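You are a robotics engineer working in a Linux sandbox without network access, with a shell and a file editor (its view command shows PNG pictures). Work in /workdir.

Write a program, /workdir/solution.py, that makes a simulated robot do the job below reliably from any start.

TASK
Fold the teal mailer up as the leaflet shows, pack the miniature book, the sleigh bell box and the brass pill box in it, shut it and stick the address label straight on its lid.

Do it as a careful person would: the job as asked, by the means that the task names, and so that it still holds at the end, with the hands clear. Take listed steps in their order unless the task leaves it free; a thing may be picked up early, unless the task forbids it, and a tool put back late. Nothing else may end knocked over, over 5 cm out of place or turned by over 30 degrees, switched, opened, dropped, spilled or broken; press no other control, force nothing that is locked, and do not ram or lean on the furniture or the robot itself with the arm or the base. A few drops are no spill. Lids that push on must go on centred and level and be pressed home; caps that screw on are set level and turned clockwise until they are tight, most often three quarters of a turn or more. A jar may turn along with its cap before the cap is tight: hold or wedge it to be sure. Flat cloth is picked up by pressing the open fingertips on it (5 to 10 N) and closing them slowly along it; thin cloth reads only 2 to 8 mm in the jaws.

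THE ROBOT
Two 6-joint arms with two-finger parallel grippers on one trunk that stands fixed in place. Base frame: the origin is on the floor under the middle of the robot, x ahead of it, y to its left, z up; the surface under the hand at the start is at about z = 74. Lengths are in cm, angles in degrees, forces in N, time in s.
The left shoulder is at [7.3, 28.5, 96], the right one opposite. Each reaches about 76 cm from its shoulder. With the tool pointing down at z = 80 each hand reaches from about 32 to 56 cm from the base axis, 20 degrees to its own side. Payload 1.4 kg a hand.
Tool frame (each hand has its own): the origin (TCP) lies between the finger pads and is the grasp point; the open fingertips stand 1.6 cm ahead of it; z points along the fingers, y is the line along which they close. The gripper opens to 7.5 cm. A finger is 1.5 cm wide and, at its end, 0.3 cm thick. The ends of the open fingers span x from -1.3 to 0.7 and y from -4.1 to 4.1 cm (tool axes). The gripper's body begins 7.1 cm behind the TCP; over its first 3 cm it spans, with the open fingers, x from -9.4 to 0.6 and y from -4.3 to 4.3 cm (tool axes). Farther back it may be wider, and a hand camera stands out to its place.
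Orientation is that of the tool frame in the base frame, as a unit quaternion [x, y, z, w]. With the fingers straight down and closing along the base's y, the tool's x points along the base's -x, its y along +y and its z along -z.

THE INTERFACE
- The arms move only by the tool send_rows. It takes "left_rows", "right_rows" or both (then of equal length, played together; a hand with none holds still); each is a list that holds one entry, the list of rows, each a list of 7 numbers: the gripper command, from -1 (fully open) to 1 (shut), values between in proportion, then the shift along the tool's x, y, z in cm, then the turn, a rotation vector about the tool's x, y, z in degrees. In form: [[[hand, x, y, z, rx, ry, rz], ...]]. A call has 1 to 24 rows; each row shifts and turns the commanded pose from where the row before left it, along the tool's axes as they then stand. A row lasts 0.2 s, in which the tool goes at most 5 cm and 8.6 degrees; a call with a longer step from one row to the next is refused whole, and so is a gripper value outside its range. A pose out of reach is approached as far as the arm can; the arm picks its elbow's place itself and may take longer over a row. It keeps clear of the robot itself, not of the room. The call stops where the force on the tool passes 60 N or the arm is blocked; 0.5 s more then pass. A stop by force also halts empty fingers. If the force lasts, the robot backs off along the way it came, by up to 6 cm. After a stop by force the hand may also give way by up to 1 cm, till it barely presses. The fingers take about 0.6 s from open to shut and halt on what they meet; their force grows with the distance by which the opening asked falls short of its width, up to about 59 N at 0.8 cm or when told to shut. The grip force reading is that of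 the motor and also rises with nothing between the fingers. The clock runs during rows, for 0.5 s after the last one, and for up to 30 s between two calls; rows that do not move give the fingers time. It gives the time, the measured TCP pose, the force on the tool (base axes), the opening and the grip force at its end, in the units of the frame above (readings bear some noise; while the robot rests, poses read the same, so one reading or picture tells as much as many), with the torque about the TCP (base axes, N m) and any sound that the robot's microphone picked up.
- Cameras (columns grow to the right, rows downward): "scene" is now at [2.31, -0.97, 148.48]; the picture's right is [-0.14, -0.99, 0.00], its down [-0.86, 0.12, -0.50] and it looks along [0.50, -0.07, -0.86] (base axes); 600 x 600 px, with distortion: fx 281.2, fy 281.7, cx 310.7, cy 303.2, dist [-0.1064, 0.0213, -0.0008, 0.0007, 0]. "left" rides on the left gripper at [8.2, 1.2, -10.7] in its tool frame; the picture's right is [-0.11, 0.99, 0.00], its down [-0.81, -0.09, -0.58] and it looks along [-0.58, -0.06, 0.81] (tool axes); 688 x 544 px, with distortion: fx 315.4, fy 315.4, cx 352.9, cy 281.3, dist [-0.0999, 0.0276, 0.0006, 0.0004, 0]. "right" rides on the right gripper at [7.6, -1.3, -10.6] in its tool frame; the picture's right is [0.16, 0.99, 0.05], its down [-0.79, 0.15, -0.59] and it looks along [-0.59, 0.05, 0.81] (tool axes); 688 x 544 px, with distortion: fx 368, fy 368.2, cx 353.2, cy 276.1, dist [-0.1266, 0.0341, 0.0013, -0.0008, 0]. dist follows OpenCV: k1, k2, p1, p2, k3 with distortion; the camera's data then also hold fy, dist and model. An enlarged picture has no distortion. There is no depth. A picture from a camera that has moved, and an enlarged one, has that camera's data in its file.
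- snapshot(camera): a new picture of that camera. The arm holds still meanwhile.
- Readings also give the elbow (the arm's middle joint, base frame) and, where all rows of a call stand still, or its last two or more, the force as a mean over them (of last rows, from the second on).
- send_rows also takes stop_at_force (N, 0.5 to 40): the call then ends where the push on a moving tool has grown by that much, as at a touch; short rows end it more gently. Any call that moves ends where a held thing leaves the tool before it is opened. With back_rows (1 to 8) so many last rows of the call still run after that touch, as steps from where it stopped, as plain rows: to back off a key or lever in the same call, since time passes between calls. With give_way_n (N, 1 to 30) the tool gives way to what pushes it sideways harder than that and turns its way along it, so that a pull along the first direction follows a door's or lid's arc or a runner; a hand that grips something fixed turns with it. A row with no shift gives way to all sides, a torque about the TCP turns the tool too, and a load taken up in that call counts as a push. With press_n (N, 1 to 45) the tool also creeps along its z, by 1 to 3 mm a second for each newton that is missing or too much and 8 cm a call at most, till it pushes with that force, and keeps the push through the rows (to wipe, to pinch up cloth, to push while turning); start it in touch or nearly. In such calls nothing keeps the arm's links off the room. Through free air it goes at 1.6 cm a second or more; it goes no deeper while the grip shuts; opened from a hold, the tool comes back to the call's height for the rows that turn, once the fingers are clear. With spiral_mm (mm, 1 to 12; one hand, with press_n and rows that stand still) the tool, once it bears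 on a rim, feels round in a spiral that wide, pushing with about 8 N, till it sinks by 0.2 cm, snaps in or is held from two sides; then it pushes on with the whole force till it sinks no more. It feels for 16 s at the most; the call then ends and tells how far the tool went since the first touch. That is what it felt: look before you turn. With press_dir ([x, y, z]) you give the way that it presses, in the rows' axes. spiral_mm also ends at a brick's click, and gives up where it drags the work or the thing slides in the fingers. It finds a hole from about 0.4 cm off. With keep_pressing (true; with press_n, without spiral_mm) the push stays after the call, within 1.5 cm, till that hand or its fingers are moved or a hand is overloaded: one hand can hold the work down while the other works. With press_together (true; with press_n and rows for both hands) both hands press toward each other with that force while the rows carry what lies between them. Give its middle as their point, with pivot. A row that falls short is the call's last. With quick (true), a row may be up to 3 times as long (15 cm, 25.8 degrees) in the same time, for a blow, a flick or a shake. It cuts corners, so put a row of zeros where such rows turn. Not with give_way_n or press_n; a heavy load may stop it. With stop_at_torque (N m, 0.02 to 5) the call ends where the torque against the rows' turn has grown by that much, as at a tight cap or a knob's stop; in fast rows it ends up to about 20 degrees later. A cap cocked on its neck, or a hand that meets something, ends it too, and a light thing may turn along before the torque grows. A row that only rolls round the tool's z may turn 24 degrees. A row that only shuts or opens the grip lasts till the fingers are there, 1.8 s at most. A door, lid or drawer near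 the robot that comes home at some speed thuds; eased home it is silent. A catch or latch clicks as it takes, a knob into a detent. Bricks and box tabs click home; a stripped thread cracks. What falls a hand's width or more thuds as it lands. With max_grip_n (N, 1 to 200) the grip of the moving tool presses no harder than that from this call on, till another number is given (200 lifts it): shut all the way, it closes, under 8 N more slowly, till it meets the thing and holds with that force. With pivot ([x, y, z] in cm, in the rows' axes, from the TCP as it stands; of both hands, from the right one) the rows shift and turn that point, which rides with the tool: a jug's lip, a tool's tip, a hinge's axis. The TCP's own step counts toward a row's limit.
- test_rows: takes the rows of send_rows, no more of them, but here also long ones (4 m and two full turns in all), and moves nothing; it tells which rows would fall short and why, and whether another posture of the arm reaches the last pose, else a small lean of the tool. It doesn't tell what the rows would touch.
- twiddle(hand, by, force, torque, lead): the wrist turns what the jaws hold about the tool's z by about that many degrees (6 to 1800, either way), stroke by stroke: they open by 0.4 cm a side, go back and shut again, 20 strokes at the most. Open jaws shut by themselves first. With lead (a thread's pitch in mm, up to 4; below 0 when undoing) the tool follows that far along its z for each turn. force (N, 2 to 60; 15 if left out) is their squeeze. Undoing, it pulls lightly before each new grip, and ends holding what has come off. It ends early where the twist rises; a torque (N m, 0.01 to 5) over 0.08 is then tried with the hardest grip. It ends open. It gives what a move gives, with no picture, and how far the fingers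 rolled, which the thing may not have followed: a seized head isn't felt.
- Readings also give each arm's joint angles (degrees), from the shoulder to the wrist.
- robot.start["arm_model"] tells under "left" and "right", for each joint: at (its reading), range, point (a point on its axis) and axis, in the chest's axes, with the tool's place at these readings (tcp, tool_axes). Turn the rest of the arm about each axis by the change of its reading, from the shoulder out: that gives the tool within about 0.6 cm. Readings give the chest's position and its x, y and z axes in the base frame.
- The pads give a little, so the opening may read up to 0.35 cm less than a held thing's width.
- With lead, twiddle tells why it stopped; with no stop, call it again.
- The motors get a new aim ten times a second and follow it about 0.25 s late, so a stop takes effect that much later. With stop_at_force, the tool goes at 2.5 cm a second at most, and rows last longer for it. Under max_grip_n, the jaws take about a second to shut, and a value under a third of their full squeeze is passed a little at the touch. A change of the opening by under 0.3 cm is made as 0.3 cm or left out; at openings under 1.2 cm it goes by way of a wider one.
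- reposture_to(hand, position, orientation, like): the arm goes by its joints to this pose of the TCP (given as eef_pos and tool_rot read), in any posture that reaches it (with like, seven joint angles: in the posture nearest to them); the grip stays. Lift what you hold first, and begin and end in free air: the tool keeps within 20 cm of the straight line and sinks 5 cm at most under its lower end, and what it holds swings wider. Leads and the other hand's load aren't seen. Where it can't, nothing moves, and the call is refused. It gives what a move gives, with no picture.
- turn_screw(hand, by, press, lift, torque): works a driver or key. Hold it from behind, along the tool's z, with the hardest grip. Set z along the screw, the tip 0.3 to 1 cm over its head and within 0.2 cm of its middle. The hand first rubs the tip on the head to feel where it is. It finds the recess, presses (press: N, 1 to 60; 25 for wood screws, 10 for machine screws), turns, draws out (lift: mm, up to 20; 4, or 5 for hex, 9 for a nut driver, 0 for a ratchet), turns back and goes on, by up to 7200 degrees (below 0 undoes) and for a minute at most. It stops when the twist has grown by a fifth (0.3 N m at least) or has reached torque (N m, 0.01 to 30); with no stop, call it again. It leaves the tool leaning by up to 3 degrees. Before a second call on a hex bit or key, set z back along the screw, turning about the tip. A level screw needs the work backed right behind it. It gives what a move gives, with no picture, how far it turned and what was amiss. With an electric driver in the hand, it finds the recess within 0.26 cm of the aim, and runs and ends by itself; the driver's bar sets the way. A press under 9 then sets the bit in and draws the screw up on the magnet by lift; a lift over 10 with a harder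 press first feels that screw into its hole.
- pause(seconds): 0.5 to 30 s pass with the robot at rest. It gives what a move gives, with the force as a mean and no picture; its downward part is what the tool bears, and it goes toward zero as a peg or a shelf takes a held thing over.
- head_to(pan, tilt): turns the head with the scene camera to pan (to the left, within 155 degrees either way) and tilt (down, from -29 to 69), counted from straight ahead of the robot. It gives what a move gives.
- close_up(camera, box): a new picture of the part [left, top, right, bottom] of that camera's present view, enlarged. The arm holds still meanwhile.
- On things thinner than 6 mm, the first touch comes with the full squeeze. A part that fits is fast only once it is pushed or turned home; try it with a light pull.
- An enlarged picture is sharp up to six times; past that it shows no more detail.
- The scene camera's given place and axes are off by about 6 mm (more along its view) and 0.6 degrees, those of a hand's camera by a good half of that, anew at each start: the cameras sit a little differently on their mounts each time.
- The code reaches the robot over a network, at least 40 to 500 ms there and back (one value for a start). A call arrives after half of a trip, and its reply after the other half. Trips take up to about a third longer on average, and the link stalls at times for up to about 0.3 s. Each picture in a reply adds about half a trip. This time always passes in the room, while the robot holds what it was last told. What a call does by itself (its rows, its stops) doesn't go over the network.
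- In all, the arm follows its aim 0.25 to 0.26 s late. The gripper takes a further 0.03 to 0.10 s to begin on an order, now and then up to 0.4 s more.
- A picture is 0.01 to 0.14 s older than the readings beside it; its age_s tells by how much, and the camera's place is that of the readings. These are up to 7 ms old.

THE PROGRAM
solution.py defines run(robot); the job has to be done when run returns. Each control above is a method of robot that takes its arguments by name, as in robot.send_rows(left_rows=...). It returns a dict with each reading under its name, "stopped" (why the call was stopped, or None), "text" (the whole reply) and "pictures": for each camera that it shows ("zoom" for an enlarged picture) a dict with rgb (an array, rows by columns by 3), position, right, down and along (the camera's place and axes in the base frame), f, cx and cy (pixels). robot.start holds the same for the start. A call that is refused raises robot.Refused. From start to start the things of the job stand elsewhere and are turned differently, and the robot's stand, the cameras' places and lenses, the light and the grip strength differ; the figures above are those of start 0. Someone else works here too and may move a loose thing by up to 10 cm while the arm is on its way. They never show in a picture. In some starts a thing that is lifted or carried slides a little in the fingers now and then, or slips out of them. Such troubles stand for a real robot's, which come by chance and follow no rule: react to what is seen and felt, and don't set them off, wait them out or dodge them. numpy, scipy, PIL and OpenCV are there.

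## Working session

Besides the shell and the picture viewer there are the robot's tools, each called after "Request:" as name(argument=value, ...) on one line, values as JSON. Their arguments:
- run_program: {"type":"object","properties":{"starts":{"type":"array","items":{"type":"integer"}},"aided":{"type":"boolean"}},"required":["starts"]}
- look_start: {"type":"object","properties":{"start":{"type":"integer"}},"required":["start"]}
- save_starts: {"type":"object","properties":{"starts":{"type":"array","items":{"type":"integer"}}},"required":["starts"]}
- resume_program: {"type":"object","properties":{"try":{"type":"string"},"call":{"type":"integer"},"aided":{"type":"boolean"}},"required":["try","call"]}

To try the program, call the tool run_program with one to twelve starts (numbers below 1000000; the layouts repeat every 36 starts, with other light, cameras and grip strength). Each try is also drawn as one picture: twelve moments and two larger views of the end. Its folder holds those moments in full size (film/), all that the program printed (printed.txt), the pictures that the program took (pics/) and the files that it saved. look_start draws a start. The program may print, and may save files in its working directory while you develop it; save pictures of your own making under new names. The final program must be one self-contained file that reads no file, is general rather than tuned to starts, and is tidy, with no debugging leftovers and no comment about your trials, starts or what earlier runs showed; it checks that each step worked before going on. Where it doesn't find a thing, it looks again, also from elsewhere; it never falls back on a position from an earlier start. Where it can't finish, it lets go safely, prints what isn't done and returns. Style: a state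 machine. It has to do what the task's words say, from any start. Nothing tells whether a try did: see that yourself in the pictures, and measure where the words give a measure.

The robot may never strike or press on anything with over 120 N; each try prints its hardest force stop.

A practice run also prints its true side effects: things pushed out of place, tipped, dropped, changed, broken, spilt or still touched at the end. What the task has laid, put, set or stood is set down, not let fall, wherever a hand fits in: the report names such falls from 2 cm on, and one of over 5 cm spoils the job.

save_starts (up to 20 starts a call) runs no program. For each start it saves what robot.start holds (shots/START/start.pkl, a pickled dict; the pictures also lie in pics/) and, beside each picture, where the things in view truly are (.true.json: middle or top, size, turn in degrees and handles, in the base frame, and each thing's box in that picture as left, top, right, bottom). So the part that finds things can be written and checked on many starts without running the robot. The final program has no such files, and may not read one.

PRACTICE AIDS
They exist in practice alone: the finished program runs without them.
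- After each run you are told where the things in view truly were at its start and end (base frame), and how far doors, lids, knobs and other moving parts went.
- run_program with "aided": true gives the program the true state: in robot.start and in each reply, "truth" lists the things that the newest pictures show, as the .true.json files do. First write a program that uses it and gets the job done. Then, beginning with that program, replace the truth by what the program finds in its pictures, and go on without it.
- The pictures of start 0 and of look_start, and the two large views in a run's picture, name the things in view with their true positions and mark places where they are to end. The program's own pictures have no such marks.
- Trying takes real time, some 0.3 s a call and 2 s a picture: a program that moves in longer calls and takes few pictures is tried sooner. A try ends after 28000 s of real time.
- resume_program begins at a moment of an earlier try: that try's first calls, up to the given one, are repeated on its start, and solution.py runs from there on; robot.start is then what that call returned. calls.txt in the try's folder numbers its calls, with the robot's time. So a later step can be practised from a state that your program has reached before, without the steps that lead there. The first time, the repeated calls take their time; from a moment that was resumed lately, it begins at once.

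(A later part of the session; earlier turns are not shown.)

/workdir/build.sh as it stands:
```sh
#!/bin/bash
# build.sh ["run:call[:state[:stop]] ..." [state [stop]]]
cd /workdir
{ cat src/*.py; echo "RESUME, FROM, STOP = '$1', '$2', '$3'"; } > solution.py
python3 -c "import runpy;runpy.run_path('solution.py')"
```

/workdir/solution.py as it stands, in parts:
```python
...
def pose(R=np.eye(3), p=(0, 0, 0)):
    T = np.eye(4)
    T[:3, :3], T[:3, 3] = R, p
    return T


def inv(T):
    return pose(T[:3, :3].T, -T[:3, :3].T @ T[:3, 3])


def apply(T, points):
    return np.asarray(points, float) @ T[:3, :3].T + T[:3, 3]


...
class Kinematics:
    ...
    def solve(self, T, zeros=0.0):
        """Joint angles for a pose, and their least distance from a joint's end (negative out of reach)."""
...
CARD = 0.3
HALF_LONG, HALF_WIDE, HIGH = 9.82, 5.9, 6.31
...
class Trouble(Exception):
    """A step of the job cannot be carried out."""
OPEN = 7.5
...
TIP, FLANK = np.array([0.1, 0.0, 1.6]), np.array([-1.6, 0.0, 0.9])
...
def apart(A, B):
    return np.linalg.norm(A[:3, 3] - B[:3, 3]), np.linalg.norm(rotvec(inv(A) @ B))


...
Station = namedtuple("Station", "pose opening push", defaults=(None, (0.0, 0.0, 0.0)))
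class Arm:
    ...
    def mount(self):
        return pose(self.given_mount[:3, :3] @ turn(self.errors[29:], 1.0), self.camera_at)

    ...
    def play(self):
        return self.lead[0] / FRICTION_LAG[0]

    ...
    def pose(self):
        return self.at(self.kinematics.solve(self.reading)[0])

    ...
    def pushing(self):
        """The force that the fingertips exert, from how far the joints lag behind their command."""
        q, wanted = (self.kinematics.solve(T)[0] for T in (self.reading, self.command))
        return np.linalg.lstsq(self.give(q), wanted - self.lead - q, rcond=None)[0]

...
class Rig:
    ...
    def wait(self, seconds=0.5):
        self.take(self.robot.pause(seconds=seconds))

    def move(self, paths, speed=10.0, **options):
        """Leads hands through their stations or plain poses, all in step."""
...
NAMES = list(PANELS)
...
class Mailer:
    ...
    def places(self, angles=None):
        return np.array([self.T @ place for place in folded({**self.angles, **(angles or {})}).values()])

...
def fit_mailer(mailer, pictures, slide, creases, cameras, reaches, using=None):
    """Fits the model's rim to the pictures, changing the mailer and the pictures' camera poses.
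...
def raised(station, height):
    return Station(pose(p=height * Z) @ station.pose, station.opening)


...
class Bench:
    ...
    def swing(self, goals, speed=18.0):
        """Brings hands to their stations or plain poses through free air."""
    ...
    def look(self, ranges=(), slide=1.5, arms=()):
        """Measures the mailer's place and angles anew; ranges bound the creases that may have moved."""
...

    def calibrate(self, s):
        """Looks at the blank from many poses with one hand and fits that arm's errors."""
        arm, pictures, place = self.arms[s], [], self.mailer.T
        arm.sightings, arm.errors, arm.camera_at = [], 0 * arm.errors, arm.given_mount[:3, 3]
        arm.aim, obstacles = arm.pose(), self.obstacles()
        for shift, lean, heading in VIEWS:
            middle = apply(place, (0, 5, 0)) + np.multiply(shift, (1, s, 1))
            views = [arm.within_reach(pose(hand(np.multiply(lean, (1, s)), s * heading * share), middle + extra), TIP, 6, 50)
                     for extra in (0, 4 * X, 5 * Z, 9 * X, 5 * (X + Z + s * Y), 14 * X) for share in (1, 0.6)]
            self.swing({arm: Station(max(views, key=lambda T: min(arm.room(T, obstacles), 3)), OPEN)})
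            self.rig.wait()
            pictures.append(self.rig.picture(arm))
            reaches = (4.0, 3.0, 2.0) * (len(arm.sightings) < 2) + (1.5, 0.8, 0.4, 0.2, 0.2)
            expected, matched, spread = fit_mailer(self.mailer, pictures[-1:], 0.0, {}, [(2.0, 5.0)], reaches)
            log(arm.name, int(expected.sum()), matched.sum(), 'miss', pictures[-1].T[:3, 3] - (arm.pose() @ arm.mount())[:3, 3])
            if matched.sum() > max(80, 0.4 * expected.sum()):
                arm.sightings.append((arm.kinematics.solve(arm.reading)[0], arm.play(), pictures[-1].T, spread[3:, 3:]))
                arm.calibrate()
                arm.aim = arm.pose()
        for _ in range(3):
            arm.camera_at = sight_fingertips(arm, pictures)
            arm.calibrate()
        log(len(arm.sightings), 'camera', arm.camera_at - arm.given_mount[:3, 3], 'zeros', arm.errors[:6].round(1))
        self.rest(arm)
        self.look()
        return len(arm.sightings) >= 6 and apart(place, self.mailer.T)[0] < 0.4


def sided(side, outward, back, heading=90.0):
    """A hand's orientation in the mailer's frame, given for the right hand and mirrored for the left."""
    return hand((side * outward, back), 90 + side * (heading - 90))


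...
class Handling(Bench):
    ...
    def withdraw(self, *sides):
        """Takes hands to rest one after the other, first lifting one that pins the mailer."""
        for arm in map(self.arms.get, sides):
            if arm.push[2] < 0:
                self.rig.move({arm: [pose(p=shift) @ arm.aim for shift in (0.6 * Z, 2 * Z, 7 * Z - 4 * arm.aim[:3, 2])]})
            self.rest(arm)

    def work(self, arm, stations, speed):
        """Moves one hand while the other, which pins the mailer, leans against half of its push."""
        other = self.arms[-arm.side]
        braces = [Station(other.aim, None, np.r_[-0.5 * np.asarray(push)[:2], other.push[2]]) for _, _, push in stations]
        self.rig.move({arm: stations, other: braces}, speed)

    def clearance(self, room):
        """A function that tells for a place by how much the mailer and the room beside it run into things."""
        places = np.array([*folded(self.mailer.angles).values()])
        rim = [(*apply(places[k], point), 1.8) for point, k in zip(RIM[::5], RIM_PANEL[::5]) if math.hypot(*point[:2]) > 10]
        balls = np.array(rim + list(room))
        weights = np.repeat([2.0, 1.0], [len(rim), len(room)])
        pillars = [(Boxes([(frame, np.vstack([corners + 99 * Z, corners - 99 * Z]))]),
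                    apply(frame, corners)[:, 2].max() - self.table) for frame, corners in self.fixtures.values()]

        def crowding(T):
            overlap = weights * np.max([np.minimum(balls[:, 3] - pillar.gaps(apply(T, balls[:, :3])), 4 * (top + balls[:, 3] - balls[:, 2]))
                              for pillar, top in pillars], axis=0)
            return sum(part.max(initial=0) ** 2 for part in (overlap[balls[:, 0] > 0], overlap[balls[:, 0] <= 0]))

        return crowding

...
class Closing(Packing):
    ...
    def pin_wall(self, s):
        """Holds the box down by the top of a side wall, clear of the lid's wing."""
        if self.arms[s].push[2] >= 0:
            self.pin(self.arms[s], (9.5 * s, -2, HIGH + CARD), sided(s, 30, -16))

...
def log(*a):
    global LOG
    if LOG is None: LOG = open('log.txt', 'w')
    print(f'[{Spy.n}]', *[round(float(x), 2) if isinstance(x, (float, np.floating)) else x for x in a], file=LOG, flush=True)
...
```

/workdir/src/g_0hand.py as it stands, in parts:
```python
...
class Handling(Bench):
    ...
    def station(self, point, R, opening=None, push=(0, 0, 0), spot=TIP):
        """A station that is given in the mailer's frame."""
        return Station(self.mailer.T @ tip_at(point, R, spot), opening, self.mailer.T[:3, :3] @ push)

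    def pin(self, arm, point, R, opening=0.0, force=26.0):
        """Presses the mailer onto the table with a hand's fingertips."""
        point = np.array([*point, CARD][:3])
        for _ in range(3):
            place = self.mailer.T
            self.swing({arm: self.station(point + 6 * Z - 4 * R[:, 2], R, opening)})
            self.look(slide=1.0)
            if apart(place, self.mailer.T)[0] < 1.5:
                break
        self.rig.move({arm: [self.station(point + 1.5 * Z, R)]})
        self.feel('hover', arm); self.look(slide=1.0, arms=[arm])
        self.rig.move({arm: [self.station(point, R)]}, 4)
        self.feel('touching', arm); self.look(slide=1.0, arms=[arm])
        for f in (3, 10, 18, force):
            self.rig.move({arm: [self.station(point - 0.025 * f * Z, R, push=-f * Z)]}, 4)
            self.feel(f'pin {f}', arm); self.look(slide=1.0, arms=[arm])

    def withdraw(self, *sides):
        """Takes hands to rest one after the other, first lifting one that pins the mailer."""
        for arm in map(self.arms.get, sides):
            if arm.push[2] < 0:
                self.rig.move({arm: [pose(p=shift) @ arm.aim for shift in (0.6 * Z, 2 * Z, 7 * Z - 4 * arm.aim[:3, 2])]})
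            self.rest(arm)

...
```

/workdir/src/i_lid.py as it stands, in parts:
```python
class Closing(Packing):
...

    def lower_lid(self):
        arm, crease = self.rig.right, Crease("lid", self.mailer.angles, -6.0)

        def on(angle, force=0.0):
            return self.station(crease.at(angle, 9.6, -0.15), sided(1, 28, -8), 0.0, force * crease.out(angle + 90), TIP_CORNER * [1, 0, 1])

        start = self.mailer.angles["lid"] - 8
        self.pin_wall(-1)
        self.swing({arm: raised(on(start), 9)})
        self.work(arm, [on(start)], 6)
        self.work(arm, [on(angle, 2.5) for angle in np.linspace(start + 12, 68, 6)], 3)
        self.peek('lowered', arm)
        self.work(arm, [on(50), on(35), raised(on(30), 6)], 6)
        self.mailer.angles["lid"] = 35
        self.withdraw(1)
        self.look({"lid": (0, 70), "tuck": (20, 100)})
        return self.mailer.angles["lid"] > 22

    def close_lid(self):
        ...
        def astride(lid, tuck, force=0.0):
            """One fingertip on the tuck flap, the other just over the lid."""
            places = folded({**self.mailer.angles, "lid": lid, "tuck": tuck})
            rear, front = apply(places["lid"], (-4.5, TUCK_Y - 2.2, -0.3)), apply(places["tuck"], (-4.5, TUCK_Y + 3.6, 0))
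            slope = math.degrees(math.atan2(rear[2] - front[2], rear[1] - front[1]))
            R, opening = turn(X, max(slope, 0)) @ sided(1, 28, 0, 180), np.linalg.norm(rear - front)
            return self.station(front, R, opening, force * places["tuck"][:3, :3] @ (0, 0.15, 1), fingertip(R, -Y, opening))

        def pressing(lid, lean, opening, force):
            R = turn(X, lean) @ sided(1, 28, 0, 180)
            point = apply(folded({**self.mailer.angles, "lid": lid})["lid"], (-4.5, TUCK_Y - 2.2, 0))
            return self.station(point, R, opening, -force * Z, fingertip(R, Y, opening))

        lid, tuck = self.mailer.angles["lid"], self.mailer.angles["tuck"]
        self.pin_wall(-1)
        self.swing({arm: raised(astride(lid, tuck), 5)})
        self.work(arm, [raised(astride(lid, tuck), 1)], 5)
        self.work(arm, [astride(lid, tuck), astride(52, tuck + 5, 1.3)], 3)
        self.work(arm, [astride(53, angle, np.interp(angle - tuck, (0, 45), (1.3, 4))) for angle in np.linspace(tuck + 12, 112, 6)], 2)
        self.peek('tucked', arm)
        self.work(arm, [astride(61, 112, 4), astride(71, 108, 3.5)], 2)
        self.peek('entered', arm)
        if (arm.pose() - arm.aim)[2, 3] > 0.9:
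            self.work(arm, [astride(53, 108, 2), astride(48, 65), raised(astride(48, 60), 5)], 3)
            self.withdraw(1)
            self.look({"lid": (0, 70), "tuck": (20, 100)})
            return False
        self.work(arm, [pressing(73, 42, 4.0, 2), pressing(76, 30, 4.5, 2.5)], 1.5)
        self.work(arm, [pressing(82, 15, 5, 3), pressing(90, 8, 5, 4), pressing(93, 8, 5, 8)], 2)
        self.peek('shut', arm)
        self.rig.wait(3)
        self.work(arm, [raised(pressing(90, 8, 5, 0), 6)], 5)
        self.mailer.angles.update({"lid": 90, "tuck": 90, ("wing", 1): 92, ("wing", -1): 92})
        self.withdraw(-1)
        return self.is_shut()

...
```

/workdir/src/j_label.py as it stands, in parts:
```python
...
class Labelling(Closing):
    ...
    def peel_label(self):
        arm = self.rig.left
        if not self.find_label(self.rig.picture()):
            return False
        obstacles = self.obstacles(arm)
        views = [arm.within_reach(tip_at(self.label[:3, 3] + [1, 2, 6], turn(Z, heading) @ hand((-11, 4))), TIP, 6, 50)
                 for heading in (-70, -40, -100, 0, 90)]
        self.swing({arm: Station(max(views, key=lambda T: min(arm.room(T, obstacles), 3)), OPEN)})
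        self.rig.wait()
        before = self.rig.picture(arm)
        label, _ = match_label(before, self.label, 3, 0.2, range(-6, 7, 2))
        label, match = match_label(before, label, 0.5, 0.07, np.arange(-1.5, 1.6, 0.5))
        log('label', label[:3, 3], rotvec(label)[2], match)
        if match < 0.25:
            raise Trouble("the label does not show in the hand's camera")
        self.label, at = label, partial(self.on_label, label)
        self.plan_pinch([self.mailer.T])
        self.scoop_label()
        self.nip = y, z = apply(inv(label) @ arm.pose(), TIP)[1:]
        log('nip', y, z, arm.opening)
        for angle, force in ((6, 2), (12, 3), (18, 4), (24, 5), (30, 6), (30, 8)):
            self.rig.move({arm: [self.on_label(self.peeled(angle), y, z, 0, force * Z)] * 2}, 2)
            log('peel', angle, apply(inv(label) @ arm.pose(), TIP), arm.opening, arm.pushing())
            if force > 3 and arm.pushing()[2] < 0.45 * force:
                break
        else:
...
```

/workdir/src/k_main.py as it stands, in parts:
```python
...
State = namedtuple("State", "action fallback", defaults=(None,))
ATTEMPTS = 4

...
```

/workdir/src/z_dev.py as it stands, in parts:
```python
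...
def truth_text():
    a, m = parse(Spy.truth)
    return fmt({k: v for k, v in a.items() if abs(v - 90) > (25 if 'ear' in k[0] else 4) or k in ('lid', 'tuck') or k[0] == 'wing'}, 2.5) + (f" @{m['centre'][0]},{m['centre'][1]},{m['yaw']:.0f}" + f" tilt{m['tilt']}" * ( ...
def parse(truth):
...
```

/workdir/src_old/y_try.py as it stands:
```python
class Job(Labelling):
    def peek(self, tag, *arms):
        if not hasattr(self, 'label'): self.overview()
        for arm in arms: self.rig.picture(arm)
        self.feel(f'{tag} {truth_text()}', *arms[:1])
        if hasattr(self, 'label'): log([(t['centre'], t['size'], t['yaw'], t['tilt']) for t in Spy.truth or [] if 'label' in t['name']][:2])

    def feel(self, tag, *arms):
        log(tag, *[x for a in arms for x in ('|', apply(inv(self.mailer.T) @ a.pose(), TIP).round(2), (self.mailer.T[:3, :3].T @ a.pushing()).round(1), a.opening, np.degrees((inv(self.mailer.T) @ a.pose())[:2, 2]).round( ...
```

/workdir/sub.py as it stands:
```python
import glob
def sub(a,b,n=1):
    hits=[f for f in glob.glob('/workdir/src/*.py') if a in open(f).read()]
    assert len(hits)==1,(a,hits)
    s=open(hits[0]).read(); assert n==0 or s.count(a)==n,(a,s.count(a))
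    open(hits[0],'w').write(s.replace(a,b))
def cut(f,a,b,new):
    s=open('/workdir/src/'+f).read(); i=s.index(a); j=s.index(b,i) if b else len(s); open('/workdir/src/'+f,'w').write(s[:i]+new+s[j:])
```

Request:
resume_program(try="097_start6", call=460, aided=true)

```text
start 6: the program ran to its end; ended at 963 s after 41 calls; force stops 0; side effects: none; picture: runs/100_start6/film.png
truly, at the start (base frame, cm): teal mailer middle [43.9, 19.7, 73.3], turned 171.0 degrees; miniature book middle [31.1, -23.9, 74.6], turned 177.0 degrees; teal mailer inside top [43.8, 19.3, 73.4], turned 171.0 degrees; sleigh bell box middle [46.6, -26.5, 74.8], turned 81.0 degrees; brass pill box middle [38.7, -23.4, 74.7], turned -108.0 degrees; address label middle [37.2, 44.4, 80.6], turned -67.0 degrees; teal mailer right back ear middle [30.5, 12.8, 73.3], turned to 0.0 degrees (shut 90.0, open 0.0); teal mailer right outer wall middle [31.1, 21.8, 73.3], turned to -0.0 degrees (shut 90.0, open 0.0); teal mailer right wall top middle [27.6, 22.4, 73.3], turned to -0.0 degrees (shut 90.0, open 0.0); teal mailer right inner wall middle [24.3, 22.9, 73.3], turned to 0.0 degrees (shut 90.0, open 0.0); teal mailer right lid wing middle [30.1, 3.7, 73.3], turned to 0.0 degrees (shut 90.0, open 0.0); teal mailer back wall middle [42.4, 10.7, 73.3], turned to -0.0 degrees (shut 90.0, open 0.0); teal mailer right front ear middle [33.4, 30.4, 73.3], turned to -0.0 degrees (shut 90.0, open 0.0); order tray middle [38.2, -26.2, 73.8], turned -101.0 degrees; teal mailer lid middle [41.0, 2.0, 73.3], turned to -0.0 degrees (shut 90.0, open 0.0); teal mailer front wall middle [45.4, 28.6, 73.3], turned to 0.0 degrees (shut 90.0, open 0.0)
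truly, at the end (base frame, cm): teal mailer middle [51.7, 0.4, 73.3], turned 10.0 degrees; miniature book middle [31.1, -23.9, 74.6], turned 177.0 degrees; teal mailer inside top [51.7, 0.8, 73.4], turned 10.0 degrees; sleigh bell box middle [46.6, -26.5, 74.8], turned 81.0 degrees; brass pill box middle [38.7, -23.4, 74.7], turned -108.0 degrees; address label middle [37.2, 44.4, 80.6], turned -67.0 degrees; label feeder middle [40.6, 45.9, 76.9], turned -67.0 degrees; order tray middle [38.2, -26.2, 73.8], turned -101.0 degrees; mailing carton right flap middle [61.1, 49.6, 82.5], turned to 5.0 degrees (shut -90.0, open 60.0); mailing carton back flap middle [62.7, 39.1, 82.9], turned to 4.0 degrees (shut -90.0, open 60.0)
truly, parts that move: teal mailer right back ear turns from 90 (shut) to 0 (open) degrees: 0 at the start, 0 to 0 on the way, 0 at the end; teal mailer right outer wall turns from 90 (shut) to 0 (open) degrees: -0 at the start, -0 to 89.6 on the way, 89.6 at the end; teal mailer right wall top turns from 90 (shut) to 0 (open) degrees: -0 at the start, -0 to 92.4 on the way, 92.4 at the end; teal mailer right inner wall turns from 90 (shut) to 0 (open) degrees: 0 at the start, 0 to 86.9 on the way, 86.9 at the end; teal mailer right lid wing turns from 90 (shut) to 0 (open) degrees: 0 at the start, 0 to 5.5 on the way, 5.5 at the end; teal mailer back wall turns from 90 (shut) to 0 (open) degrees: -0 at the start, -0 to 90.1 on the way, 90.1 at the end; teal mailer right front ear turns from 90 (shut) to 0 (open) degrees: -0 at the start, -0 to 89.5 on the way, 89.5 at the end; teal mailer lid turns from 90 (shut) to 0 (open) degrees: -0 at the start, -0.4 to 2.7 on the way, 1.3 at the end
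Trouble trying to fold the left wing: the mailer is lost from sight
Not done: fold the left wing
```

```bash
cd /workdir && ./ly 100_start6
```

```text
[460] STATE fold the left wing 
[461] LOOK [39.5 0.1] -89.3 lid=-1 Wl=1 365/421 @39.3,0.3,-89
[464] hover | [9.7 -2.1 8.4] [-2.4 1.4 -3.2] 0.0
[466] tipshift [0.26 0.18 0.2 ]
[469] tipshift [0.26 0.2 0.21]
[470] pin 3 | [10. -2.5 6.4] [-2.3 1.3 -5.2] 0.0
[472] tipshift [0.16 0.16 0.22]
[473] pin 10 | [11.9 -5.3 3.4] [-0.2 0.5 -1.4] 0.0
[475] tipshift [0.22 0.21 0.11]
[476] pin 18 | [14.1 -7.8 1.4] [-1.4 0.3 -3.4] 0.0
[478] tipshift [0.17 0.17 0.12]
[479] pin 26.0 | [16. -10.4 -0.1] [-1. -0.2 -5.1] 0.0
[481] tipshift [0.12 0.18 0.11]
[489] over lid=3 Wr=6 @51.8,0.4,9 tilt1 | [-4.6 5.4 13.3] [0.2 0.1 -0.3] 0.0
[495] LOOK [39.5 0.2] -89.3 lid=33 Wl=0 1/356 lid:0/2 @51.7,0.4,10
[497] LOOK [43.6 4.4] -139.4 lid=7 Wl=123 8/438 lid:1/6 Wl:1/18 @51.7,0.4,10
[497] TROUBLE ['fold_wing:1765', 'look:984'] the mailer is lost from sight
[501] END cpu 2.97
```

```bash
cd /workdir && cat > /tmp/e.py <<'E'
from sub import sub,cut
sub("""        self.feel('hover', arm); self.look(slide=1.0, arms=[arm])
        self.rig.move({arm: [self.station(point, R)]}, 4)
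        self.feel('touching', arm); self.look(slide=1.0, arms=[arm])
        for f in (3, 10, 18, force):
            self.rig.move({arm: [self.station(point - 0.025 * f * Z, R, push=-f * Z)]}, 4)
            self.feel(f'pin {f}', arm); self.look(slide=1.0, arms=[arm])
""","")
cut('g_0hand.py','    def pin(','    def withdraw','''    def pin(self, arm, point, R, opening=0.0, force=26.0):
        """Presses the mailer onto the table with a hand's fingertips."""
        point = np.array([*point, CARD][:3])
        for _ in range(3):
            place = self.mailer.T
            self.swing({arm: self.station(point + 6 * Z - 4 * R[:, 2], R, opening)})
            self.look(slide=1.0)
            if apart(place, self.mailer.T)[0] < 1.5:
                break
        self.sight(arm)
        self.rig.move({arm: [self.station(point + 1.5 * Z, R)]})
        self.rig.move({arm: [self.station(point - 0.5 * Z, R)]}, 3)
        for load in (8, force):
            self.feel(f'pin before {load}', arm)
            self.rig.move({arm: [self.station(point - 0.65 * Z, R, push=-load * Z)]}, 4)
            if apart(arm.pose() @ pose(p=TIP), arm.aim @ pose(p=TIP))[0] > 2.2:
                raise Trouble("the fingertips slip off the mailer")
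        self.feel('pinned', arm)

''')
sub("""            self.rig.wait()
            pictures.append(self.rig.picture(arm))
            reaches = (4.0, 3.0, 2.0) * (len(arm.sightings) < 2) + (1.5, 0.8, 0.4, 0.2, 0.2)
            expected, matched, spread = fit_mailer(self.mailer, pictures[-1:], 0.0, {}, [(2.0, 5.0)], reaches)
            log(arm.name, int(expected.sum()), matched.sum(), 'miss', pictures[-1].T[:3, 3] - (arm.pose() @ arm.mount())[:3, 3])
            if matched.sum() > max(80, 0.4 * expected.sum()):
                arm.sightings.append((arm.kinematics.solve(arm.reading)[0], arm.play(), pictures[-1].T, spread[3:, 3:]))
                arm.calibrate()
                arm.aim = arm.pose()
""","""            pictures.append(self.sight(arm, 0.0, (4.0, 3.0, 2.0) * (len(arm.sightings) < 2) + (1.5,)))
""")
sub("""    def calibrate(self, s):
""",'''    def sight(self, arm, slack=1.5, reaches=()):
        """Refines an arm's calibration by its camera's view of the mailer, whose angles may be off by some degrees."""
        self.rig.wait()
        picture = self.rig.picture(arm)
        expected, matched, spread = fit_mailer(self.mailer, [picture], 0.0, dict.fromkeys(NAMES[1:], slack),
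                                               [(2.0, 5.0)], (*reaches, 0.8, 0.4, 0.2, 0.2))
        log(arm.name, int(expected.sum()), matched.sum(), 'miss', picture.T[:3, 3] - (arm.pose() @ arm.mount())[:3, 3]); before = apply(arm.pose(), TIP)
        if matched.sum() > max(80, 0.4 * expected.sum()):
            arm.sightings.append((arm.kinematics.solve(arm.reading)[0], arm.play(), picture.T, spread[-6:, -6:]))
            arm.calibrate()
            arm.aim = arm.pose()
        log('sight', arm.name, int(expected.sum()), matched.sum(), apply(picture.T @ inv(arm.mount()), TIP) - before, apply(arm.pose(), TIP) - before) if slack else 0
        return picture

    def calibrate(self, s):
''')
sub("(9.5 * s, -2, HIGH + CARD)","(9.2 * s, -2, HIGH + CARD)")
E
PYTHONPATH=. python3 /tmp/e.py; ./build.sh "097_start6:460" "" ""; sed -i 's/^ATTEMPTS = 4/ATTEMPTS = 2/' solution.py; cat src/j_label.py
```

```text
ON_LID = pose(p=(0, -0.1, HIGH + CARD))


class Labelling(Closing):
    """Peels the label off its feeder by a front corner, lays it on the lid and presses it down."""

    corner, pinch, nip = 3.3, np.eye(3), (-1.9, 0.5)

    def on_label(self, frame, y, z, opening=0.0, push=(0, 0, 0)):
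        """The left hand's station with its lower fingertip in line with the label's corner."""
        spot = fingertip(self.pinch, -Z - Y, opening)
        return Station(frame @ tip_at((self.corner, y, z), self.pinch, spot), opening, frame[:3, :3] @ push)

    def peeled(self, angle):
        """The frame of the label's pinched side once it is bent up by an angle."""
        side = np.sign(self.corner)
        return self.label @ about(side * LABEL_X / 3 * X, -side * Y, angle)

    def plan_pinch(self, places):
        """Chooses how to pinch the label, and the first of the box's places at which the arm can lay it so."""
        arm, obstacles = self.rig.left, Boxes(self.fixtures.values())

        def merit(option):
            k, side, bend, skew = option
            self.corner, self.pinch = 3.3 * side, turn(X, -bend) @ pointing(turn(Z, skew) @ -Y, side * X)
            stations = [self.on_label(self.label, -5, 1, OPEN), self.on_label(self.label, -2, 8),
                        self.on_label(self.peeled(30), -2, 1),
                        self.on_label(places[k] @ ON_LID, 0.5, 8), self.on_label(places[k] @ ON_LID, -4, 1)]
            room = min(1.6, *(arm.room(station.pose, obstacles) for station in stations))
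            return room - 0.15 * k - 0.02 * bend - 0.02 * abs(skew)

        best = max(product(range(len(places)), (1, -1), (50, 60, 70, 77), (0, -15, 15, -30, 30)), key=merit)
        log('pinch', best, merit(best) + 1)
        merit(best)
        return places[best[0]]

    def face_label(self):
        """Turns the shut box, if need be, so that the left arm can bring the label onto it."""
        self.look()
        if not self.find_label(self.rig.picture()):
            self.turn_head(*((15, 58), (0, 62))[self.attempt % 2])
            return False
        others = [self.best_place(pose(turn(Z, yaw), (42, 6, self.table)), []) for yaw in (-90, -103, -116, -129)]
        place = self.plan_pinch([self.mailer.T, *others])
        if place is self.mailer.T:
            return True
        self.drag(place, [[(s * 10.5, 0, 5, 90 - 90 * s) for s in (-1, 1)]], squeeze=7)
        return apart(self.mailer.T, place)[1] < 6

    def scoop_label(self):
        """Bends the label's overhanging strip up with the lower finger and shuts the fingers on it."""
        arm, at = self.rig.left, partial(self.on_label, self.label)
        sine, cosine = np.abs(self.pinch[1:, 1])
        depth, hinge = min(1.5, OPEN * cosine - 0.6), np.array([-LABEL_Y / 3, 0])
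        under = [hinge + polar(2 * LABEL_Y / 3, 180 - angle) + (depth * cosine / sine + 0.45, -depth) for angle in (0, 15, 25, 36)]
        nip = hinge + 0.46 * np.array([-cosine, sine])
        self.swing({arm: at(-5.2, 2.5, OPEN)})
        self.rig.move({arm: [at(y, z, OPEN) for y, z in [(-5.2, -depth), *under]]}, 3)
        self.peek('scooped', arm)
        self.rig.move({arm: [*[at(*nip + (-0.1, 0.05), 1.5)] * 3, *[at(*nip, 0, 1.5 * self.pinch[:, 2])] * 5]}, 2, max_grip_n=200)

    def peel_label(self):
        arm = self.rig.left
        if not self.find_label(self.rig.picture()):
            return False
        obstacles = self.obstacles(arm)
        views = [arm.within_reach(tip_at(self.label[:3, 3] + [1, 2, 6], turn(Z, heading) @ hand((-11, 4))), TIP, 6, 50)
                 for heading in (-70, -40, -100, 0, 90)]
        self.swing({arm: Station(max(views, key=lambda T: min(arm.room(T, obstacles), 3)), OPEN)})
        self.rig.wait()
        before = self.rig.picture(arm)
        label, _ = match_label(before, self.label, 3, 0.2, range(-6, 7, 2))
        label, match = match_label(before, label, 0.5, 0.07, np.arange(-1.5, 1.6, 0.5))
        log('label', label[:3, 3], rotvec(label)[2], match)
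        if match < 0.25:
            raise Trouble("the label does not show in the hand's camera")
        self.label, at = label, partial(self.on_label, label)
        self.plan_pinch([self.mailer.T])
        self.scoop_label()
        self.nip = y, z = apply(inv(label) @ arm.pose(), TIP)[1:]
        log('nip', y, z, arm.opening)
        for angle, force in ((6, 2), (12, 3), (18, 4), (24, 5), (30, 6), (30, 8)):
            self.rig.move({arm: [self.on_label(self.peeled(angle), y, z, 0, force * Z)] * 2}, 2)
            log('peel', angle, apply(inv(label) @ arm.pose(), TIP), arm.opening, arm.pushing())
            if force > 3 and arm.pushing()[2] < 0.45 * force:
                break
        else:
            raise Trouble("the label does not come off its feeder")
        self.rig.move({arm: [self.on_label(self.peeled(angle), y, z + 3), at(y - 0.5, 9)]}, 5)
        spots = apply(label, block((-4, -2, 0, 2, 4), (0, 2, 4), (0,)))
        was, now = (np.median(sample(view.rgb, view.project(spots)[None])) for view in (before, self.rig.picture(arm)))
        log('peeled', was, now, true_of('address label'), true_of('feeder'))
        if now > 0.7 * was:
            raise Trouble("the label is still on its feeder")
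        return True

    def lay_label(self):
        """Sets the hanging label's far edge on the lid, lowers the rest and draws the fingers off its corner."""
        arm, (y, z) = self.rig.left, self.nip
        self.look()
        at = partial(self.on_label, self.mailer.T @ ON_LID)

        def sloped(angle, lift=0.0):
            back, up = polar(4 * LABEL_Y / 3, angle)
            return at(y + 4 * LABEL_Y / 3 - back, z + up + lift)

        slope = math.degrees(math.acos(abs(self.pinch[2, 1])))
        self.rig.move({arm: [sloped(slope, 5)]}, 10)
        self.rig.move({arm: [sloped(slope, 1)]}, 5)
        self.rig.move({arm: [sloped(angle) for angle in np.linspace(slope, 0, 6)]}, 2)
        self.peek('laid', arm)
        log(true_of('address label'))
        self.rig.move({arm: [at(y, z, 2.0)] * 4 + [at(y - 2.5, z + 2, 3.0), at(y - 3, z + 6, 3.0)]}, 2)
        self.withdraw(-1)
        return self.label_on_lid() is not None

    def label_on_lid(self):
        """The label's pose on the lid as the head sees it, or None."""
        self.look(slide=3)
        picture = self.overview()
        label, match = match_sketch(picture, teal_of(picture)[..., 1] < 0.15, [(1.0, LABEL)], self.mailer.T @ ON_LID,
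                                    3.5, 0.1, range(-12, 13))
        log('on lid', apply(inv(self.mailer.T), label[:3, 3]), rotvec(inv(self.mailer.T) @ label)[2], match, true_of('address label'))
        return label if match > 0.35 else None

    def press_label(self):
        arm, label = self.rig.right, self.label_on_lid()
        if label is None:
            return False
        stations = []
        for spot in apply(label, block((-3.3, 0, 3.3), (3.1, 0, -3.1), (0,))):
            up, down = (tip_at(spot + lift * Z, hand((-15, -10))) for lift in (1.5, -0.3))
            stations += [Station(up, 0.0), *[Station(down, 0.0, -4 * Z)] * 3, Station(up, 0.0)]
        self.swing({arm: raised(stations[0], 4)})
        self.rig.move({arm: stations + [raised(stations[-1], 4)]}, 4)
        self.withdraw(1)
        label = self.label_on_lid()
        return label is not None and apart(self.mailer.T, label)[1] < 6 and self.is_shut()
```

Request:
resume_program(try="097_start6", call=460, aided=true)

```text
start 6: the program ran to its end; ended at 1271 s after 181 calls; force stops 0; side effects: none; picture: runs/101_start6/film.png
truly, at the start (base frame, cm): teal mailer middle [43.9, 19.7, 73.3], turned 171.0 degrees; miniature book middle [31.1, -23.9, 74.6], turned 177.0 degrees; teal mailer inside top [43.8, 19.3, 73.4], turned 171.0 degrees; sleigh bell box middle [46.6, -26.5, 74.8], turned 81.0 degrees; brass pill box middle [38.7, -23.4, 74.7], turned -108.0 degrees; address label middle [37.2, 44.4, 80.6], turned -67.0 degrees; teal mailer right back ear middle [30.5, 12.8, 73.3], turned to 0.0 degrees (shut 90.0, open 0.0); teal mailer right outer wall middle [31.1, 21.8, 73.3], turned to -0.0 degrees (shut 90.0, open 0.0); teal mailer right wall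 top middle [27.6, 22.4, 73.3], turned to -0.0 degrees (shut 90.0, open 0.0); teal mailer right inner wall middle [24.3, 22.9, 73.3], turned to 0.0 degrees (shut 90.0, open 0.0); teal mailer right lid wing middle [30.1, 3.7, 73.3], turned to 0.0 degrees (shut 90.0, open 0.0); teal mailer back wall middle [42.4, 10.7, 73.3], turned to -0.0 degrees (shut 90.0, open 0.0); teal mailer right front ear middle [33.4, 30.4, 73.3], turned to -0.0 degrees (shut 90.0, open 0.0); order tray middle [38.2, -26.2, 73.8], turned -101.0 degrees; teal mailer lid middle [41.0, 2.0, 73.3], turned to -0.0 degrees (shut 90.0, open 0.0); teal mailer front wall middle [45.4, 28.6, 73.3], turned to 0.0 degrees (shut 90.0, open 0.0)
truly, at the end (base frame, cm): teal mailer middle [39.8, 3.3, 73.3], turned -89.0 degrees; miniature book middle [41.4, -1.9, 74.3], turned 92.0 degrees; teal mailer inside top [40.2, 3.3, 73.4], turned -89.0 degrees; sleigh bell box middle [40.7, 8.0, 74.5], turned -179.0 degrees; brass pill box middle [38.0, 3.1, 74.3], turned -98.0 degrees; address label middle [37.2, 44.4, 80.6], turned -67.0 degrees; label feeder middle [40.6, 45.9, 76.9], turned -67.0 degrees; order tray middle [38.2, -26.2, 73.8], turned -101.0 degrees; mailing carton right flap middle [61.1, 49.6, 82.5], turned to 5.0 degrees (shut -90.0, open 60.0); mailing carton back flap middle [62.7, 39.1, 82.9], turned to 4.0 degrees (shut -90.0, open 60.0); teal mailer left lid wing middle [40.2, 11.8, 83.0], turned to 92.9 degrees (shut 90.0, open 0.0); teal mailer left wall top middle [39.6, 12.8, 79.6], turned to 93.4 degrees (shut 90.0, open 0.0); teal mailer left front ear middle [36.3, 12.7, 76.3], turned to 89.7 degrees (shut 90.0, open 0.0); teal mailer left outer wall middle [39.6, 13.1, 76.5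], turned to 89.6 degrees (shut 90.0, open 0.0)
truly, parts that move: teal mailer right back ear turns from 90 (shut) to 0 (open) degrees: 0 at the start, 0 to 0 on the way, 0 at the end; teal mailer right outer wall turns from 90 (shut) to 0 (open) degrees: -0 at the start, -0 to 90.4 on the way, 89.6 at the end; teal mailer right wall top turns from 90 (shut) to 0 (open) degrees: -0 at the start, -0 to 94.1 on the way, 93.1 at the end; teal mailer right inner wall turns from 90 (shut) to 0 (open) degrees: 0 at the start, 0 to 87 on the way, 86.2 at the end; teal mailer right lid wing turns from 90 (shut) to 0 (open) degrees: 0 at the start, 0 to 160.6 on the way, 92.1 at the end; teal mailer back wall turns from 90 (shut) to 0 (open) degrees: -0 at the start, -0 to 91.2 on the way, 90.3 at the end; teal mailer right front ear turns from 90 (shut) to 0 (open) degrees: -0 at the start, -0 to 90 on the way, 89.5 at the end; teal mailer lid turns from 90 (shut) to 0 (open) degrees: -0 at the start, -8.3 to 67.5 on the way, 35.4 at the end
Not done: shut the lid
```

```bash
cd /workdir && ./ly 101_start6 540
```

```text
[540] STATE make room for the lid 
[542] STATE fold the right wing 
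[543] LOOK [40.1 2.7] -89.3 lid=-1 Wr=6 350/424 @39.9,2.9,-89
[547] sight left 413 376 [0.06 0.08 0.03] [0.03 0.02 -0. ]
[549] pin before 8 | [-9. -1.9 6.7] [1.7 0.9 -3.4] 0.0
[550] pin before 26.0 | [-8.9 -1.9 6.2] [-0.7 -0.3 -8.4] 0.0
[551] pinned | [-9.2 -2.3 5.5] [-2.1 -0.8 -23.2] 0.0
[559] over lid=-5 Tl=95 Il=85 Wr=161 @39.8,3.0,-89 | [4.6 4.7 13. ] [-2.1 5.4 -2.8] 0.0
[565] LOOK [40. 3.1] -88.8 lid=-2 Wr=93 354/456 lid:3/12 @39.8,3.3,-89
[566] STATE fold the left wing 
[567] LOOK [40. 3.1] -88.8 lid=-2 Wl=1 357/451 lid:3/12 @39.8,3.3,-89
[571] sight right 414 350 [0.13 -0.2 0.18] [0.09 -0.14 0.12]
[573] pin before 8 | [9.2 -2.1 6.7] [-3.3 1.9 -4.4] 0.0
[574] pin before 26.0 | [9.2 -2.2 6.4] [-2.5 1.3 -11.3] 0.0
[575] pinned | [9.6 -2.9 5.6] [-0.7 0.4 -26.6] 0.0
[583] over lid=-5 Wl=162 Tr=94 Wr=92 @39.8,3.3,-89 | [-4.8 5.1 12.7] [0.2 1.2 0.1] 0.0
[589] LOOK [40. 3.1] -88.8 lid=-1 Wl=93 348/445 lid:5/15 @39.8,3.3,-89
[590] STATE fold the tuck flap 
[591] LOOK [40. 3.1] -88.8 lid=-1 tuck=2 355/446 lid:5/16 @39.8,3.3,-89
[595] sight left 405 354 [0.02 0.05 -0.01] [0. 0.01 -0. ]
[597] pin before 8 | [-9.1 -1.9 6.7] [1.8 0.9 -3.8] 0.0
[598] pin before 26.0 | [-9.2 -1.9 6.5] [1.8 0.8 -11.5] 0.0
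[599] pinned | [-9.6 -2.4 5.9] [0.9 0.1 -27.5] 0.0
[604] bent lid=-8 tuck=91 Tl=94 Il=85 Wl=93 Wr=92 @39.8,3.3,-89 | [3.2 5.4 18.1] [-0.4 3. 0.5] 0.24
[608] LOOK [40. 3.1] -88.8 lid=-0 tuck=49 416/507 @39.8,3.3,-89
[609] STATE lower the lid 
[613] lowered lid=68 tuck=50 Tl=94 Il=86 Wl=93 @39.8,3.3,-89 | [-5.8 -2.8 10.2] [-0.7 -0.5 -2.7] 0.0
[616] LOOK [40. 3.2] -88.8 lid=49 tuck=52 293/389 tuck:0/1 @39.8,3.3,-89
[617] STATE shut the lid 
[622] tucked lid=54 tuck=104 Tl=94 Il=86 Wl=93 @39.8,3.3,-89 | [-4.3 -3.4 10.9] [-1.4 6.6 -3. ] 4.02
[624] entered lid=63 tuck=112 Tl=94 Il=86 Wl=93 @39.8,3.3,-89 | [-4.5 -3.8 9.1] [-1.5 5.6 -2.5] 4.02
[627] LOOK [40. 3.1] -88.8 lid=47 tuck=56 293/415 tuck:0/1 @39.8,3.3,-89
[628] STATE shut the lid 1
[633] tucked lid=52 tuck=108 Tl=94 Il=86 Wl=93 Wr=92 @39.8,3.3,-89 | [-4.1 -3.1 11.1] [-1.9 6.5 -3.3] 4.02
[635] entered lid=63 tuck=116 Tl=94 Il=86 Wl=93 @39.8,3.3,-89 | [-4.3 -3.5 9.1] [-1.5 4.7 -2.1] 4.02
[638] LOOK [40. 3.1] -88.8 lid=53 tuck=31 290/411 tuck:23/66 @39.8,3.3,-89
[641] END cpu 9.53
```

```bash
cd /workdir && cat > /tmp/e.py <<'E'
from sub import sub,cut
sub("""    def clearance(self, room):
""",'''    def steer(self, arm, stations, speed, most=5.0):
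        """Works along stations, adding to each one's push most of what held the hand short of the last."""
        extra = np.zeros(3)
        for T, opening, push in stations:
            self.work(arm, [Station(T, opening, push + extra)], speed)
            self.peek(f'steer {(arm.pose() - arm.aim)[:3, 3].round(1)}', arm)
            extra = np.clip(extra + 0.7 * (arm.pushing() - arm.push), -most, most)

    def clearance(self, room):
''')
sub("""    def lower_lid(self):
""",'''    def look_at_lid(self):
        """Measures the lid and its tuck flap from the side, as the head looks along the way they move."""
        arm = self.rig.right
        self.swing({arm: self.station((15, -2, 10), sided(1, 45, 0, 180), OPEN)})
        self.rig.wait()
        self.look({"lid": (-20, 92), "tuck": (0, 110)}, arms=[arm])

    def lower_lid(self):
''')
sub("""        self.withdraw(1)
        self.look({"lid": (0, 70), "tuck": (20, 100)})
        return self.mailer.angles["lid"] > 22
""","""        self.look_at_lid()
        return self.mailer.angles["lid"] > 22
""")
cut('i_lid.py','        self.work(arm, [astride(53, angle','        self.peek(\'shut\'','''        self.steer(arm, [*(astride(53, angle, force) for angle, force in np.linspace((tuck + 15, 2.2), (112, 4), 5)),
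                         astride(55, 113, 4), astride(62, 113, 4), astride(68, 111, 4), *[astride(71, 108, 3.5)] * 2], 2)
        if (arm.pose() - arm.aim)[2, 3] > 0.9:
            self.work(arm, [astride(53, 108, 2), astride(48, 65), raised(astride(48, 60), 5)], 3)
            self.look_at_lid()
            return False
        self.steer(arm, [pressing(74, 42, 4.0, 3), pressing(77, 30, 4.5, 3.5), pressing(82, 15, 5, 4), pressing(90, 8, 5, 5)], 1.5)
        self.work(arm, [pressing(93, 8, 5, 9)], 2)
''')
sub("""force * places["tuck"][:3, :3] @ (0, 0.15, 1)""","""force * places["tuck"][:3, :3] @ (0, 0.4, 1)""")
E
PYTHONPATH=. python3 /tmp/e.py; ./build.sh "101_start6:609" "" ""; sed -i 's/^ATTEMPTS = 4/ATTEMPTS = 2/' solution.py
```

```text
(no output)
```

Request:
resume_program(try="101_start6", call=609, aided=true)

```text
start 6: the program ran to its end; ended at 1248 s after 24 calls; force stops 0; side effects: none; picture: runs/102_start6/film.png
truly, at the start (base frame, cm): teal mailer middle [43.9, 19.7, 73.3], turned 171.0 degrees; miniature book middle [31.1, -23.9, 74.6], turned 177.0 degrees; teal mailer inside top [43.8, 19.3, 73.4], turned 171.0 degrees; sleigh bell box middle [46.6, -26.5, 74.8], turned 81.0 degrees; brass pill box middle [38.7, -23.4, 74.7], turned -108.0 degrees; address label middle [37.2, 44.4, 80.6], turned -67.0 degrees; teal mailer right back ear middle [30.5, 12.8, 73.3], turned to 0.0 degrees (shut 90.0, open 0.0); teal mailer right outer wall middle [31.1, 21.8, 73.3], turned to -0.0 degrees (shut 90.0, open 0.0); teal mailer right wall top middle [27.6, 22.4, 73.3], turned to -0.0 degrees (shut 90.0, open 0.0); teal mailer right inner wall middle [24.3, 22.9, 73.3], turned to 0.0 degrees (shut 90.0, open 0.0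); teal mailer right lid wing middle [30.1, 3.7, 73.3], turned to 0.0 degrees (shut 90.0, open 0.0); teal mailer back wall middle [42.4, 10.7, 73.3], turned to -0.0 degrees (shut 90.0, open 0.0); teal mailer right front ear middle [33.4, 30.4, 73.3], turned to -0.0 degrees (shut 90.0, open 0.0); order tray middle [38.2, -26.2, 73.8], turned -101.0 degrees; teal mailer lid middle [41.0, 2.0, 73.3], turned to -0.0 degrees (shut 90.0, open 0.0); teal mailer front wall middle [45.4, 28.6, 73.3], turned to 0.0 degrees (shut 90.0, open 0.0)
truly, at the end (base frame, cm): teal mailer middle [39.7, 1.9, 73.3], turned -88.0 degrees; miniature book middle [37.7, -3.2, 74.3], turned 92.0 degrees; teal mailer inside top [40.1, 2.0, 73.4], turned -88.0 degrees; sleigh bell box middle [37.3, 6.6, 74.5], turned -178.0 degrees; brass pill box middle [36.3, 1.7, 74.3], turned -95.0 degrees; address label middle [37.2, 44.4, 80.6], turned -67.0 degrees; label feeder middle [40.6, 45.9, 76.9], turned -67.0 degrees; order tray middle [38.2, -26.2, 73.8], turned -101.0 degrees; mailing carton right flap middle [61.1, 49.6, 82.5], turned to 5.0 degrees (shut -90.0, open 60.0); mailing carton back flap middle [62.7, 39.1, 82.9], turned to 4.0 degrees (shut -90.0, open 60.0); teal mailer left lid wing middle [43.1, 12.4, 85.3], turned to 47.1 degrees (shut 90.0, open 0.0); teal mailer left wall top middle [39.4, 11.5, 79.6], turned to 93.1 degrees (shut 90.0, open 0.0)
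truly, parts that move: teal mailer right back ear turns from 90 (shut) to 0 (open) degrees: 0 at the start, 0 to 0 on the way, 0 at the end; teal mailer right outer wall turns from 90 (shut) to 0 (open) degrees: -0 at the start, -0 to 89.6 on the way, 89.6 at the end; teal mailer right wall top turns from 90 (shut) to 0 (open) degrees: -0 at the start, -0 to 95 on the way, 93.8 at the end; teal mailer right inner wall turns from 90 (shut) to 0 (open) degrees: 0 at the start, 0 to 87 on the way, 85.6 at the end; teal mailer right lid wing turns from 90 (shut) to 0 (open) degrees: 0 at the start, 0 to 161.3 on the way, 92.5 at the end; teal mailer back wall turns from 90 (shut) to 0 (open) degrees: -0 at the start, -0 to 91.2 on the way, 91.2 at the end; teal mailer right front ear turns from 90 (shut) to 0 (open) degrees: -0 at the start, -0 to 89.5 on the way, 89.5 at the end; teal mailer lid turns from 90 (shut) to 0 (open) degrees: -0 at the start, -5.2 to 6.2 on the way, 1.3 at the end
Not done: lower the lid
```

```bash
cd /workdir && sed -i "s/(25 if 'ear' in k\[0\] else 4)/(25 if 'ear' in k[0] else 6 if k[0] in ('top', 'inner') else 4)/" src/z_dev.py; ./ly 102_start6 540 | sed 's/Tl=9. Il=8. //'
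```

```text
[609] STATE lower the lid 
[613] lowered lid=5 tuck=48 Wl=47 Wr=92 @38.3,1.9,-88 tilt39 | [-6.5 -0.8 12.5] [-3. -1.4 -7.4] 0.0
[618] tipshift [-0.05 -0.13 0.1 ]
[618] LOOK [39.9 1.8] -87.8 lid=1 tuck=47 539/752 @39.7,1.9,-88
[619] STATE lower the lid 1
[623] lowered lid=6 tuck=48 Wl=47 @38.3,1.9,-88 tilt39 | [-6.5 -0.6 12.5] [-3.5 -1.9 -8.1] 0.0
[628] tipshift [-0.07 -0.11 0.1 ]
[628] LOOK [39.9 1.8] -87.7 lid=0 tuck=47 540/732 @39.7,1.9,-88
[633] END cpu 2.18
```

```bash
cd /workdir && for r in runs/0[7-9]*_start* runs/1*_start*; do awk -v r=$r '/STATE/{s=$0} /held thing/{print r, s, substr($0,1,140)}' $r/log.txt; done | tail -20; sed -n '566,590p' runs/101_start6/calls.txt | tr '\n' ';'; echo; sed -n '566,590p' runs/102_start6/calls.txt | tr '\n' ';'
```

```text
runs/095_start6 [336] STATE roll the right side over  [356] TEXT ['stopped in row 5 (right hand): the held thing left the tool; the commanded pose is now the measured one']
566 1096.2 s pause;567 1096.3 s close_up;568 1100.0 s send_rows;569 1100.2 s close_up;570 1101.5 s pause;571 1101.6 s snapshot;572 1103.4 s send_rows;573 1104.9 s send_rows;574 1106.4 s send_rows;575 1108.7 s send_rows;576 1112.1 s send_rows;577 1114.0 s send_rows;578 1116.9 s send_rows;579 1121.2 s send_rows;580 1124.5 s send_rows;581 1127.6 s send_rows;582 1131.1 s send_rows;583 1131.3 s close_up;584 1135.0 s pause;585 1138.3 s send_rows;586 1141.1 s send_rows;587 1145.2 s send_rows;588 1148.5 s send_rows;589 1148.6 s close_up;590 1150.1 s pause;
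566 1096.5 s pause;567 1096.7 s close_up;568 1100.3 s send_rows;569 1100.4 s close_up;570 1101.7 s pause;571 1101.9 s snapshot;572 1103.7 s send_rows;573 1105.1 s send_rows;574 1106.6 s send_rows;575 1108.8 s send_rows;576 1112.3 s send_rows;577 1114.2 s send_rows;578 1116.9 s send_rows;579 1121.4 s send_rows;580 1124.7 s send_rows;581 1127.8 s send_rows;582 1131.2 s send_rows;583 1131.4 s close_up;584 1135.1 s pause;585 1138.4 s send_rows;586 1141.3 s send_rows;587 1145.4 s send_rows;588 1148.6 s send_rows;589 1148.8 s close_up;590 1150.3 s pause;awk: fatal: cannot open file `runs/079_start2/log.txt' for reading: No such file or directory
```

```bash
cd /workdir && ./build.sh "097_start6:460" "" ""; sed -i 's/^ATTEMPTS = 4/ATTEMPTS = 2/' solution.py
```

```text
(no output)
```

Request:
resume_program(try="097_start6", call=460, aided=true)

```text
start 6: the program ran to its end; ended at 1343 s after 247 calls; force stops 0; side effects: none; picture: runs/103_start6/film.png
truly, at the start (base frame, cm): teal mailer middle [43.9, 19.7, 73.3], turned 171.0 degrees; miniature book middle [31.1, -23.9, 74.6], turned 177.0 degrees; teal mailer inside top [43.8, 19.3, 73.4], turned 171.0 degrees; sleigh bell box middle [46.6, -26.5, 74.8], turned 81.0 degrees; brass pill box middle [38.7, -23.4, 74.7], turned -108.0 degrees; address label middle [37.2, 44.4, 80.6], turned -67.0 degrees; teal mailer right back ear middle [30.5, 12.8, 73.3], turned to 0.0 degrees (shut 90.0, open 0.0); teal mailer right outer wall middle [31.1, 21.8, 73.3], turned to -0.0 degrees (shut 90.0, open 0.0); teal mailer right wall top middle [27.6, 22.4, 73.3], turned to -0.0 degrees (shut 90.0, open 0.0); teal mailer right inner wall middle [24.3, 22.9, 73.3], turned to 0.0 degrees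 (shut 90.0, open 0.0); teal mailer right lid wing middle [30.1, 3.7, 73.3], turned to 0.0 degrees (shut 90.0, open 0.0); teal mailer back wall middle [42.4, 10.7, 73.3], turned to -0.0 degrees (shut 90.0, open 0.0); teal mailer right front ear middle [33.4, 30.4, 73.3], turned to -0.0 degrees (shut 90.0, open 0.0); order tray middle [38.2, -26.2, 73.8], turned -101.0 degrees; teal mailer lid middle [41.0, 2.0, 73.3], turned to -0.0 degrees (shut 90.0, open 0.0); teal mailer front wall middle [45.4, 28.6, 73.3], turned to 0.0 degrees (shut 90.0, open 0.0)
truly, at the end (base frame, cm): teal mailer middle [40.0, 2.9, 73.3], turned -90.0 degrees; address label middle [44.3, 34.8, 73.2], turned 115.0 degrees; label feeder middle [40.6, 45.9, 76.9], turned -67.0 degrees; order tray middle [38.2, -26.2, 73.8], turned -101.0 degrees; mailing carton right flap middle [61.1, 49.6, 82.5], turned to 5.0 degrees (shut -90.0, open 60.0); mailing carton back flap middle [62.7, 39.1, 82.9], turned to 4.0 degrees (shut -90.0, open 60.0); teal mailer left wall top middle [40.0, 12.4, 79.6], turned to 93.2 degrees (shut 90.0, open 0.0); teal mailer left front ear middle [36.8, 12.4, 76.3], turned to 89.9 degrees (shut 90.0, open 0.0)
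truly, parts that move: teal mailer right back ear turns from 90 (shut) to 0 (open) degrees: 0 at the start, 0 to 89.7 on the way, 89.5 at the end; teal mailer right outer wall turns from 90 (shut) to 0 (open) degrees: -0 at the start, -0 to 90.2 on the way, 89.6 at the end; teal mailer right wall top turns from 90 (shut) to 0 (open) degrees: -0 at the start, -0 to 94.4 on the way, 93.3 at the end; teal mailer right inner wall turns from 90 (shut) to 0 (open) degrees: 0 at the start, 0 to 87 on the way, 86 at the end; teal mailer right lid wing turns from 90 (shut) to 0 (open) degrees: 0 at the start, 0 to 161.3 on the way, 92.4 at the end; teal mailer back wall turns from 90 (shut) to 0 (open) degrees: -0 at the start, -0 to 91.2 on the way, 90.8 at the end; teal mailer right front ear turns from 90 (shut) to 0 (open) degrees: -0 at the start, -0 to 89.7 on the way, 89.5 at the end; teal mailer lid turns from 90 (shut) to 0 (open) degrees: -0 at the start, -8.6 to 91.5 on the way, 91.4 at the end
Trouble trying to peel the label: the label does not show in the hand's camera
Trouble trying to peel the label: the label does not show in the hand's camera
Not done: peel the label
```

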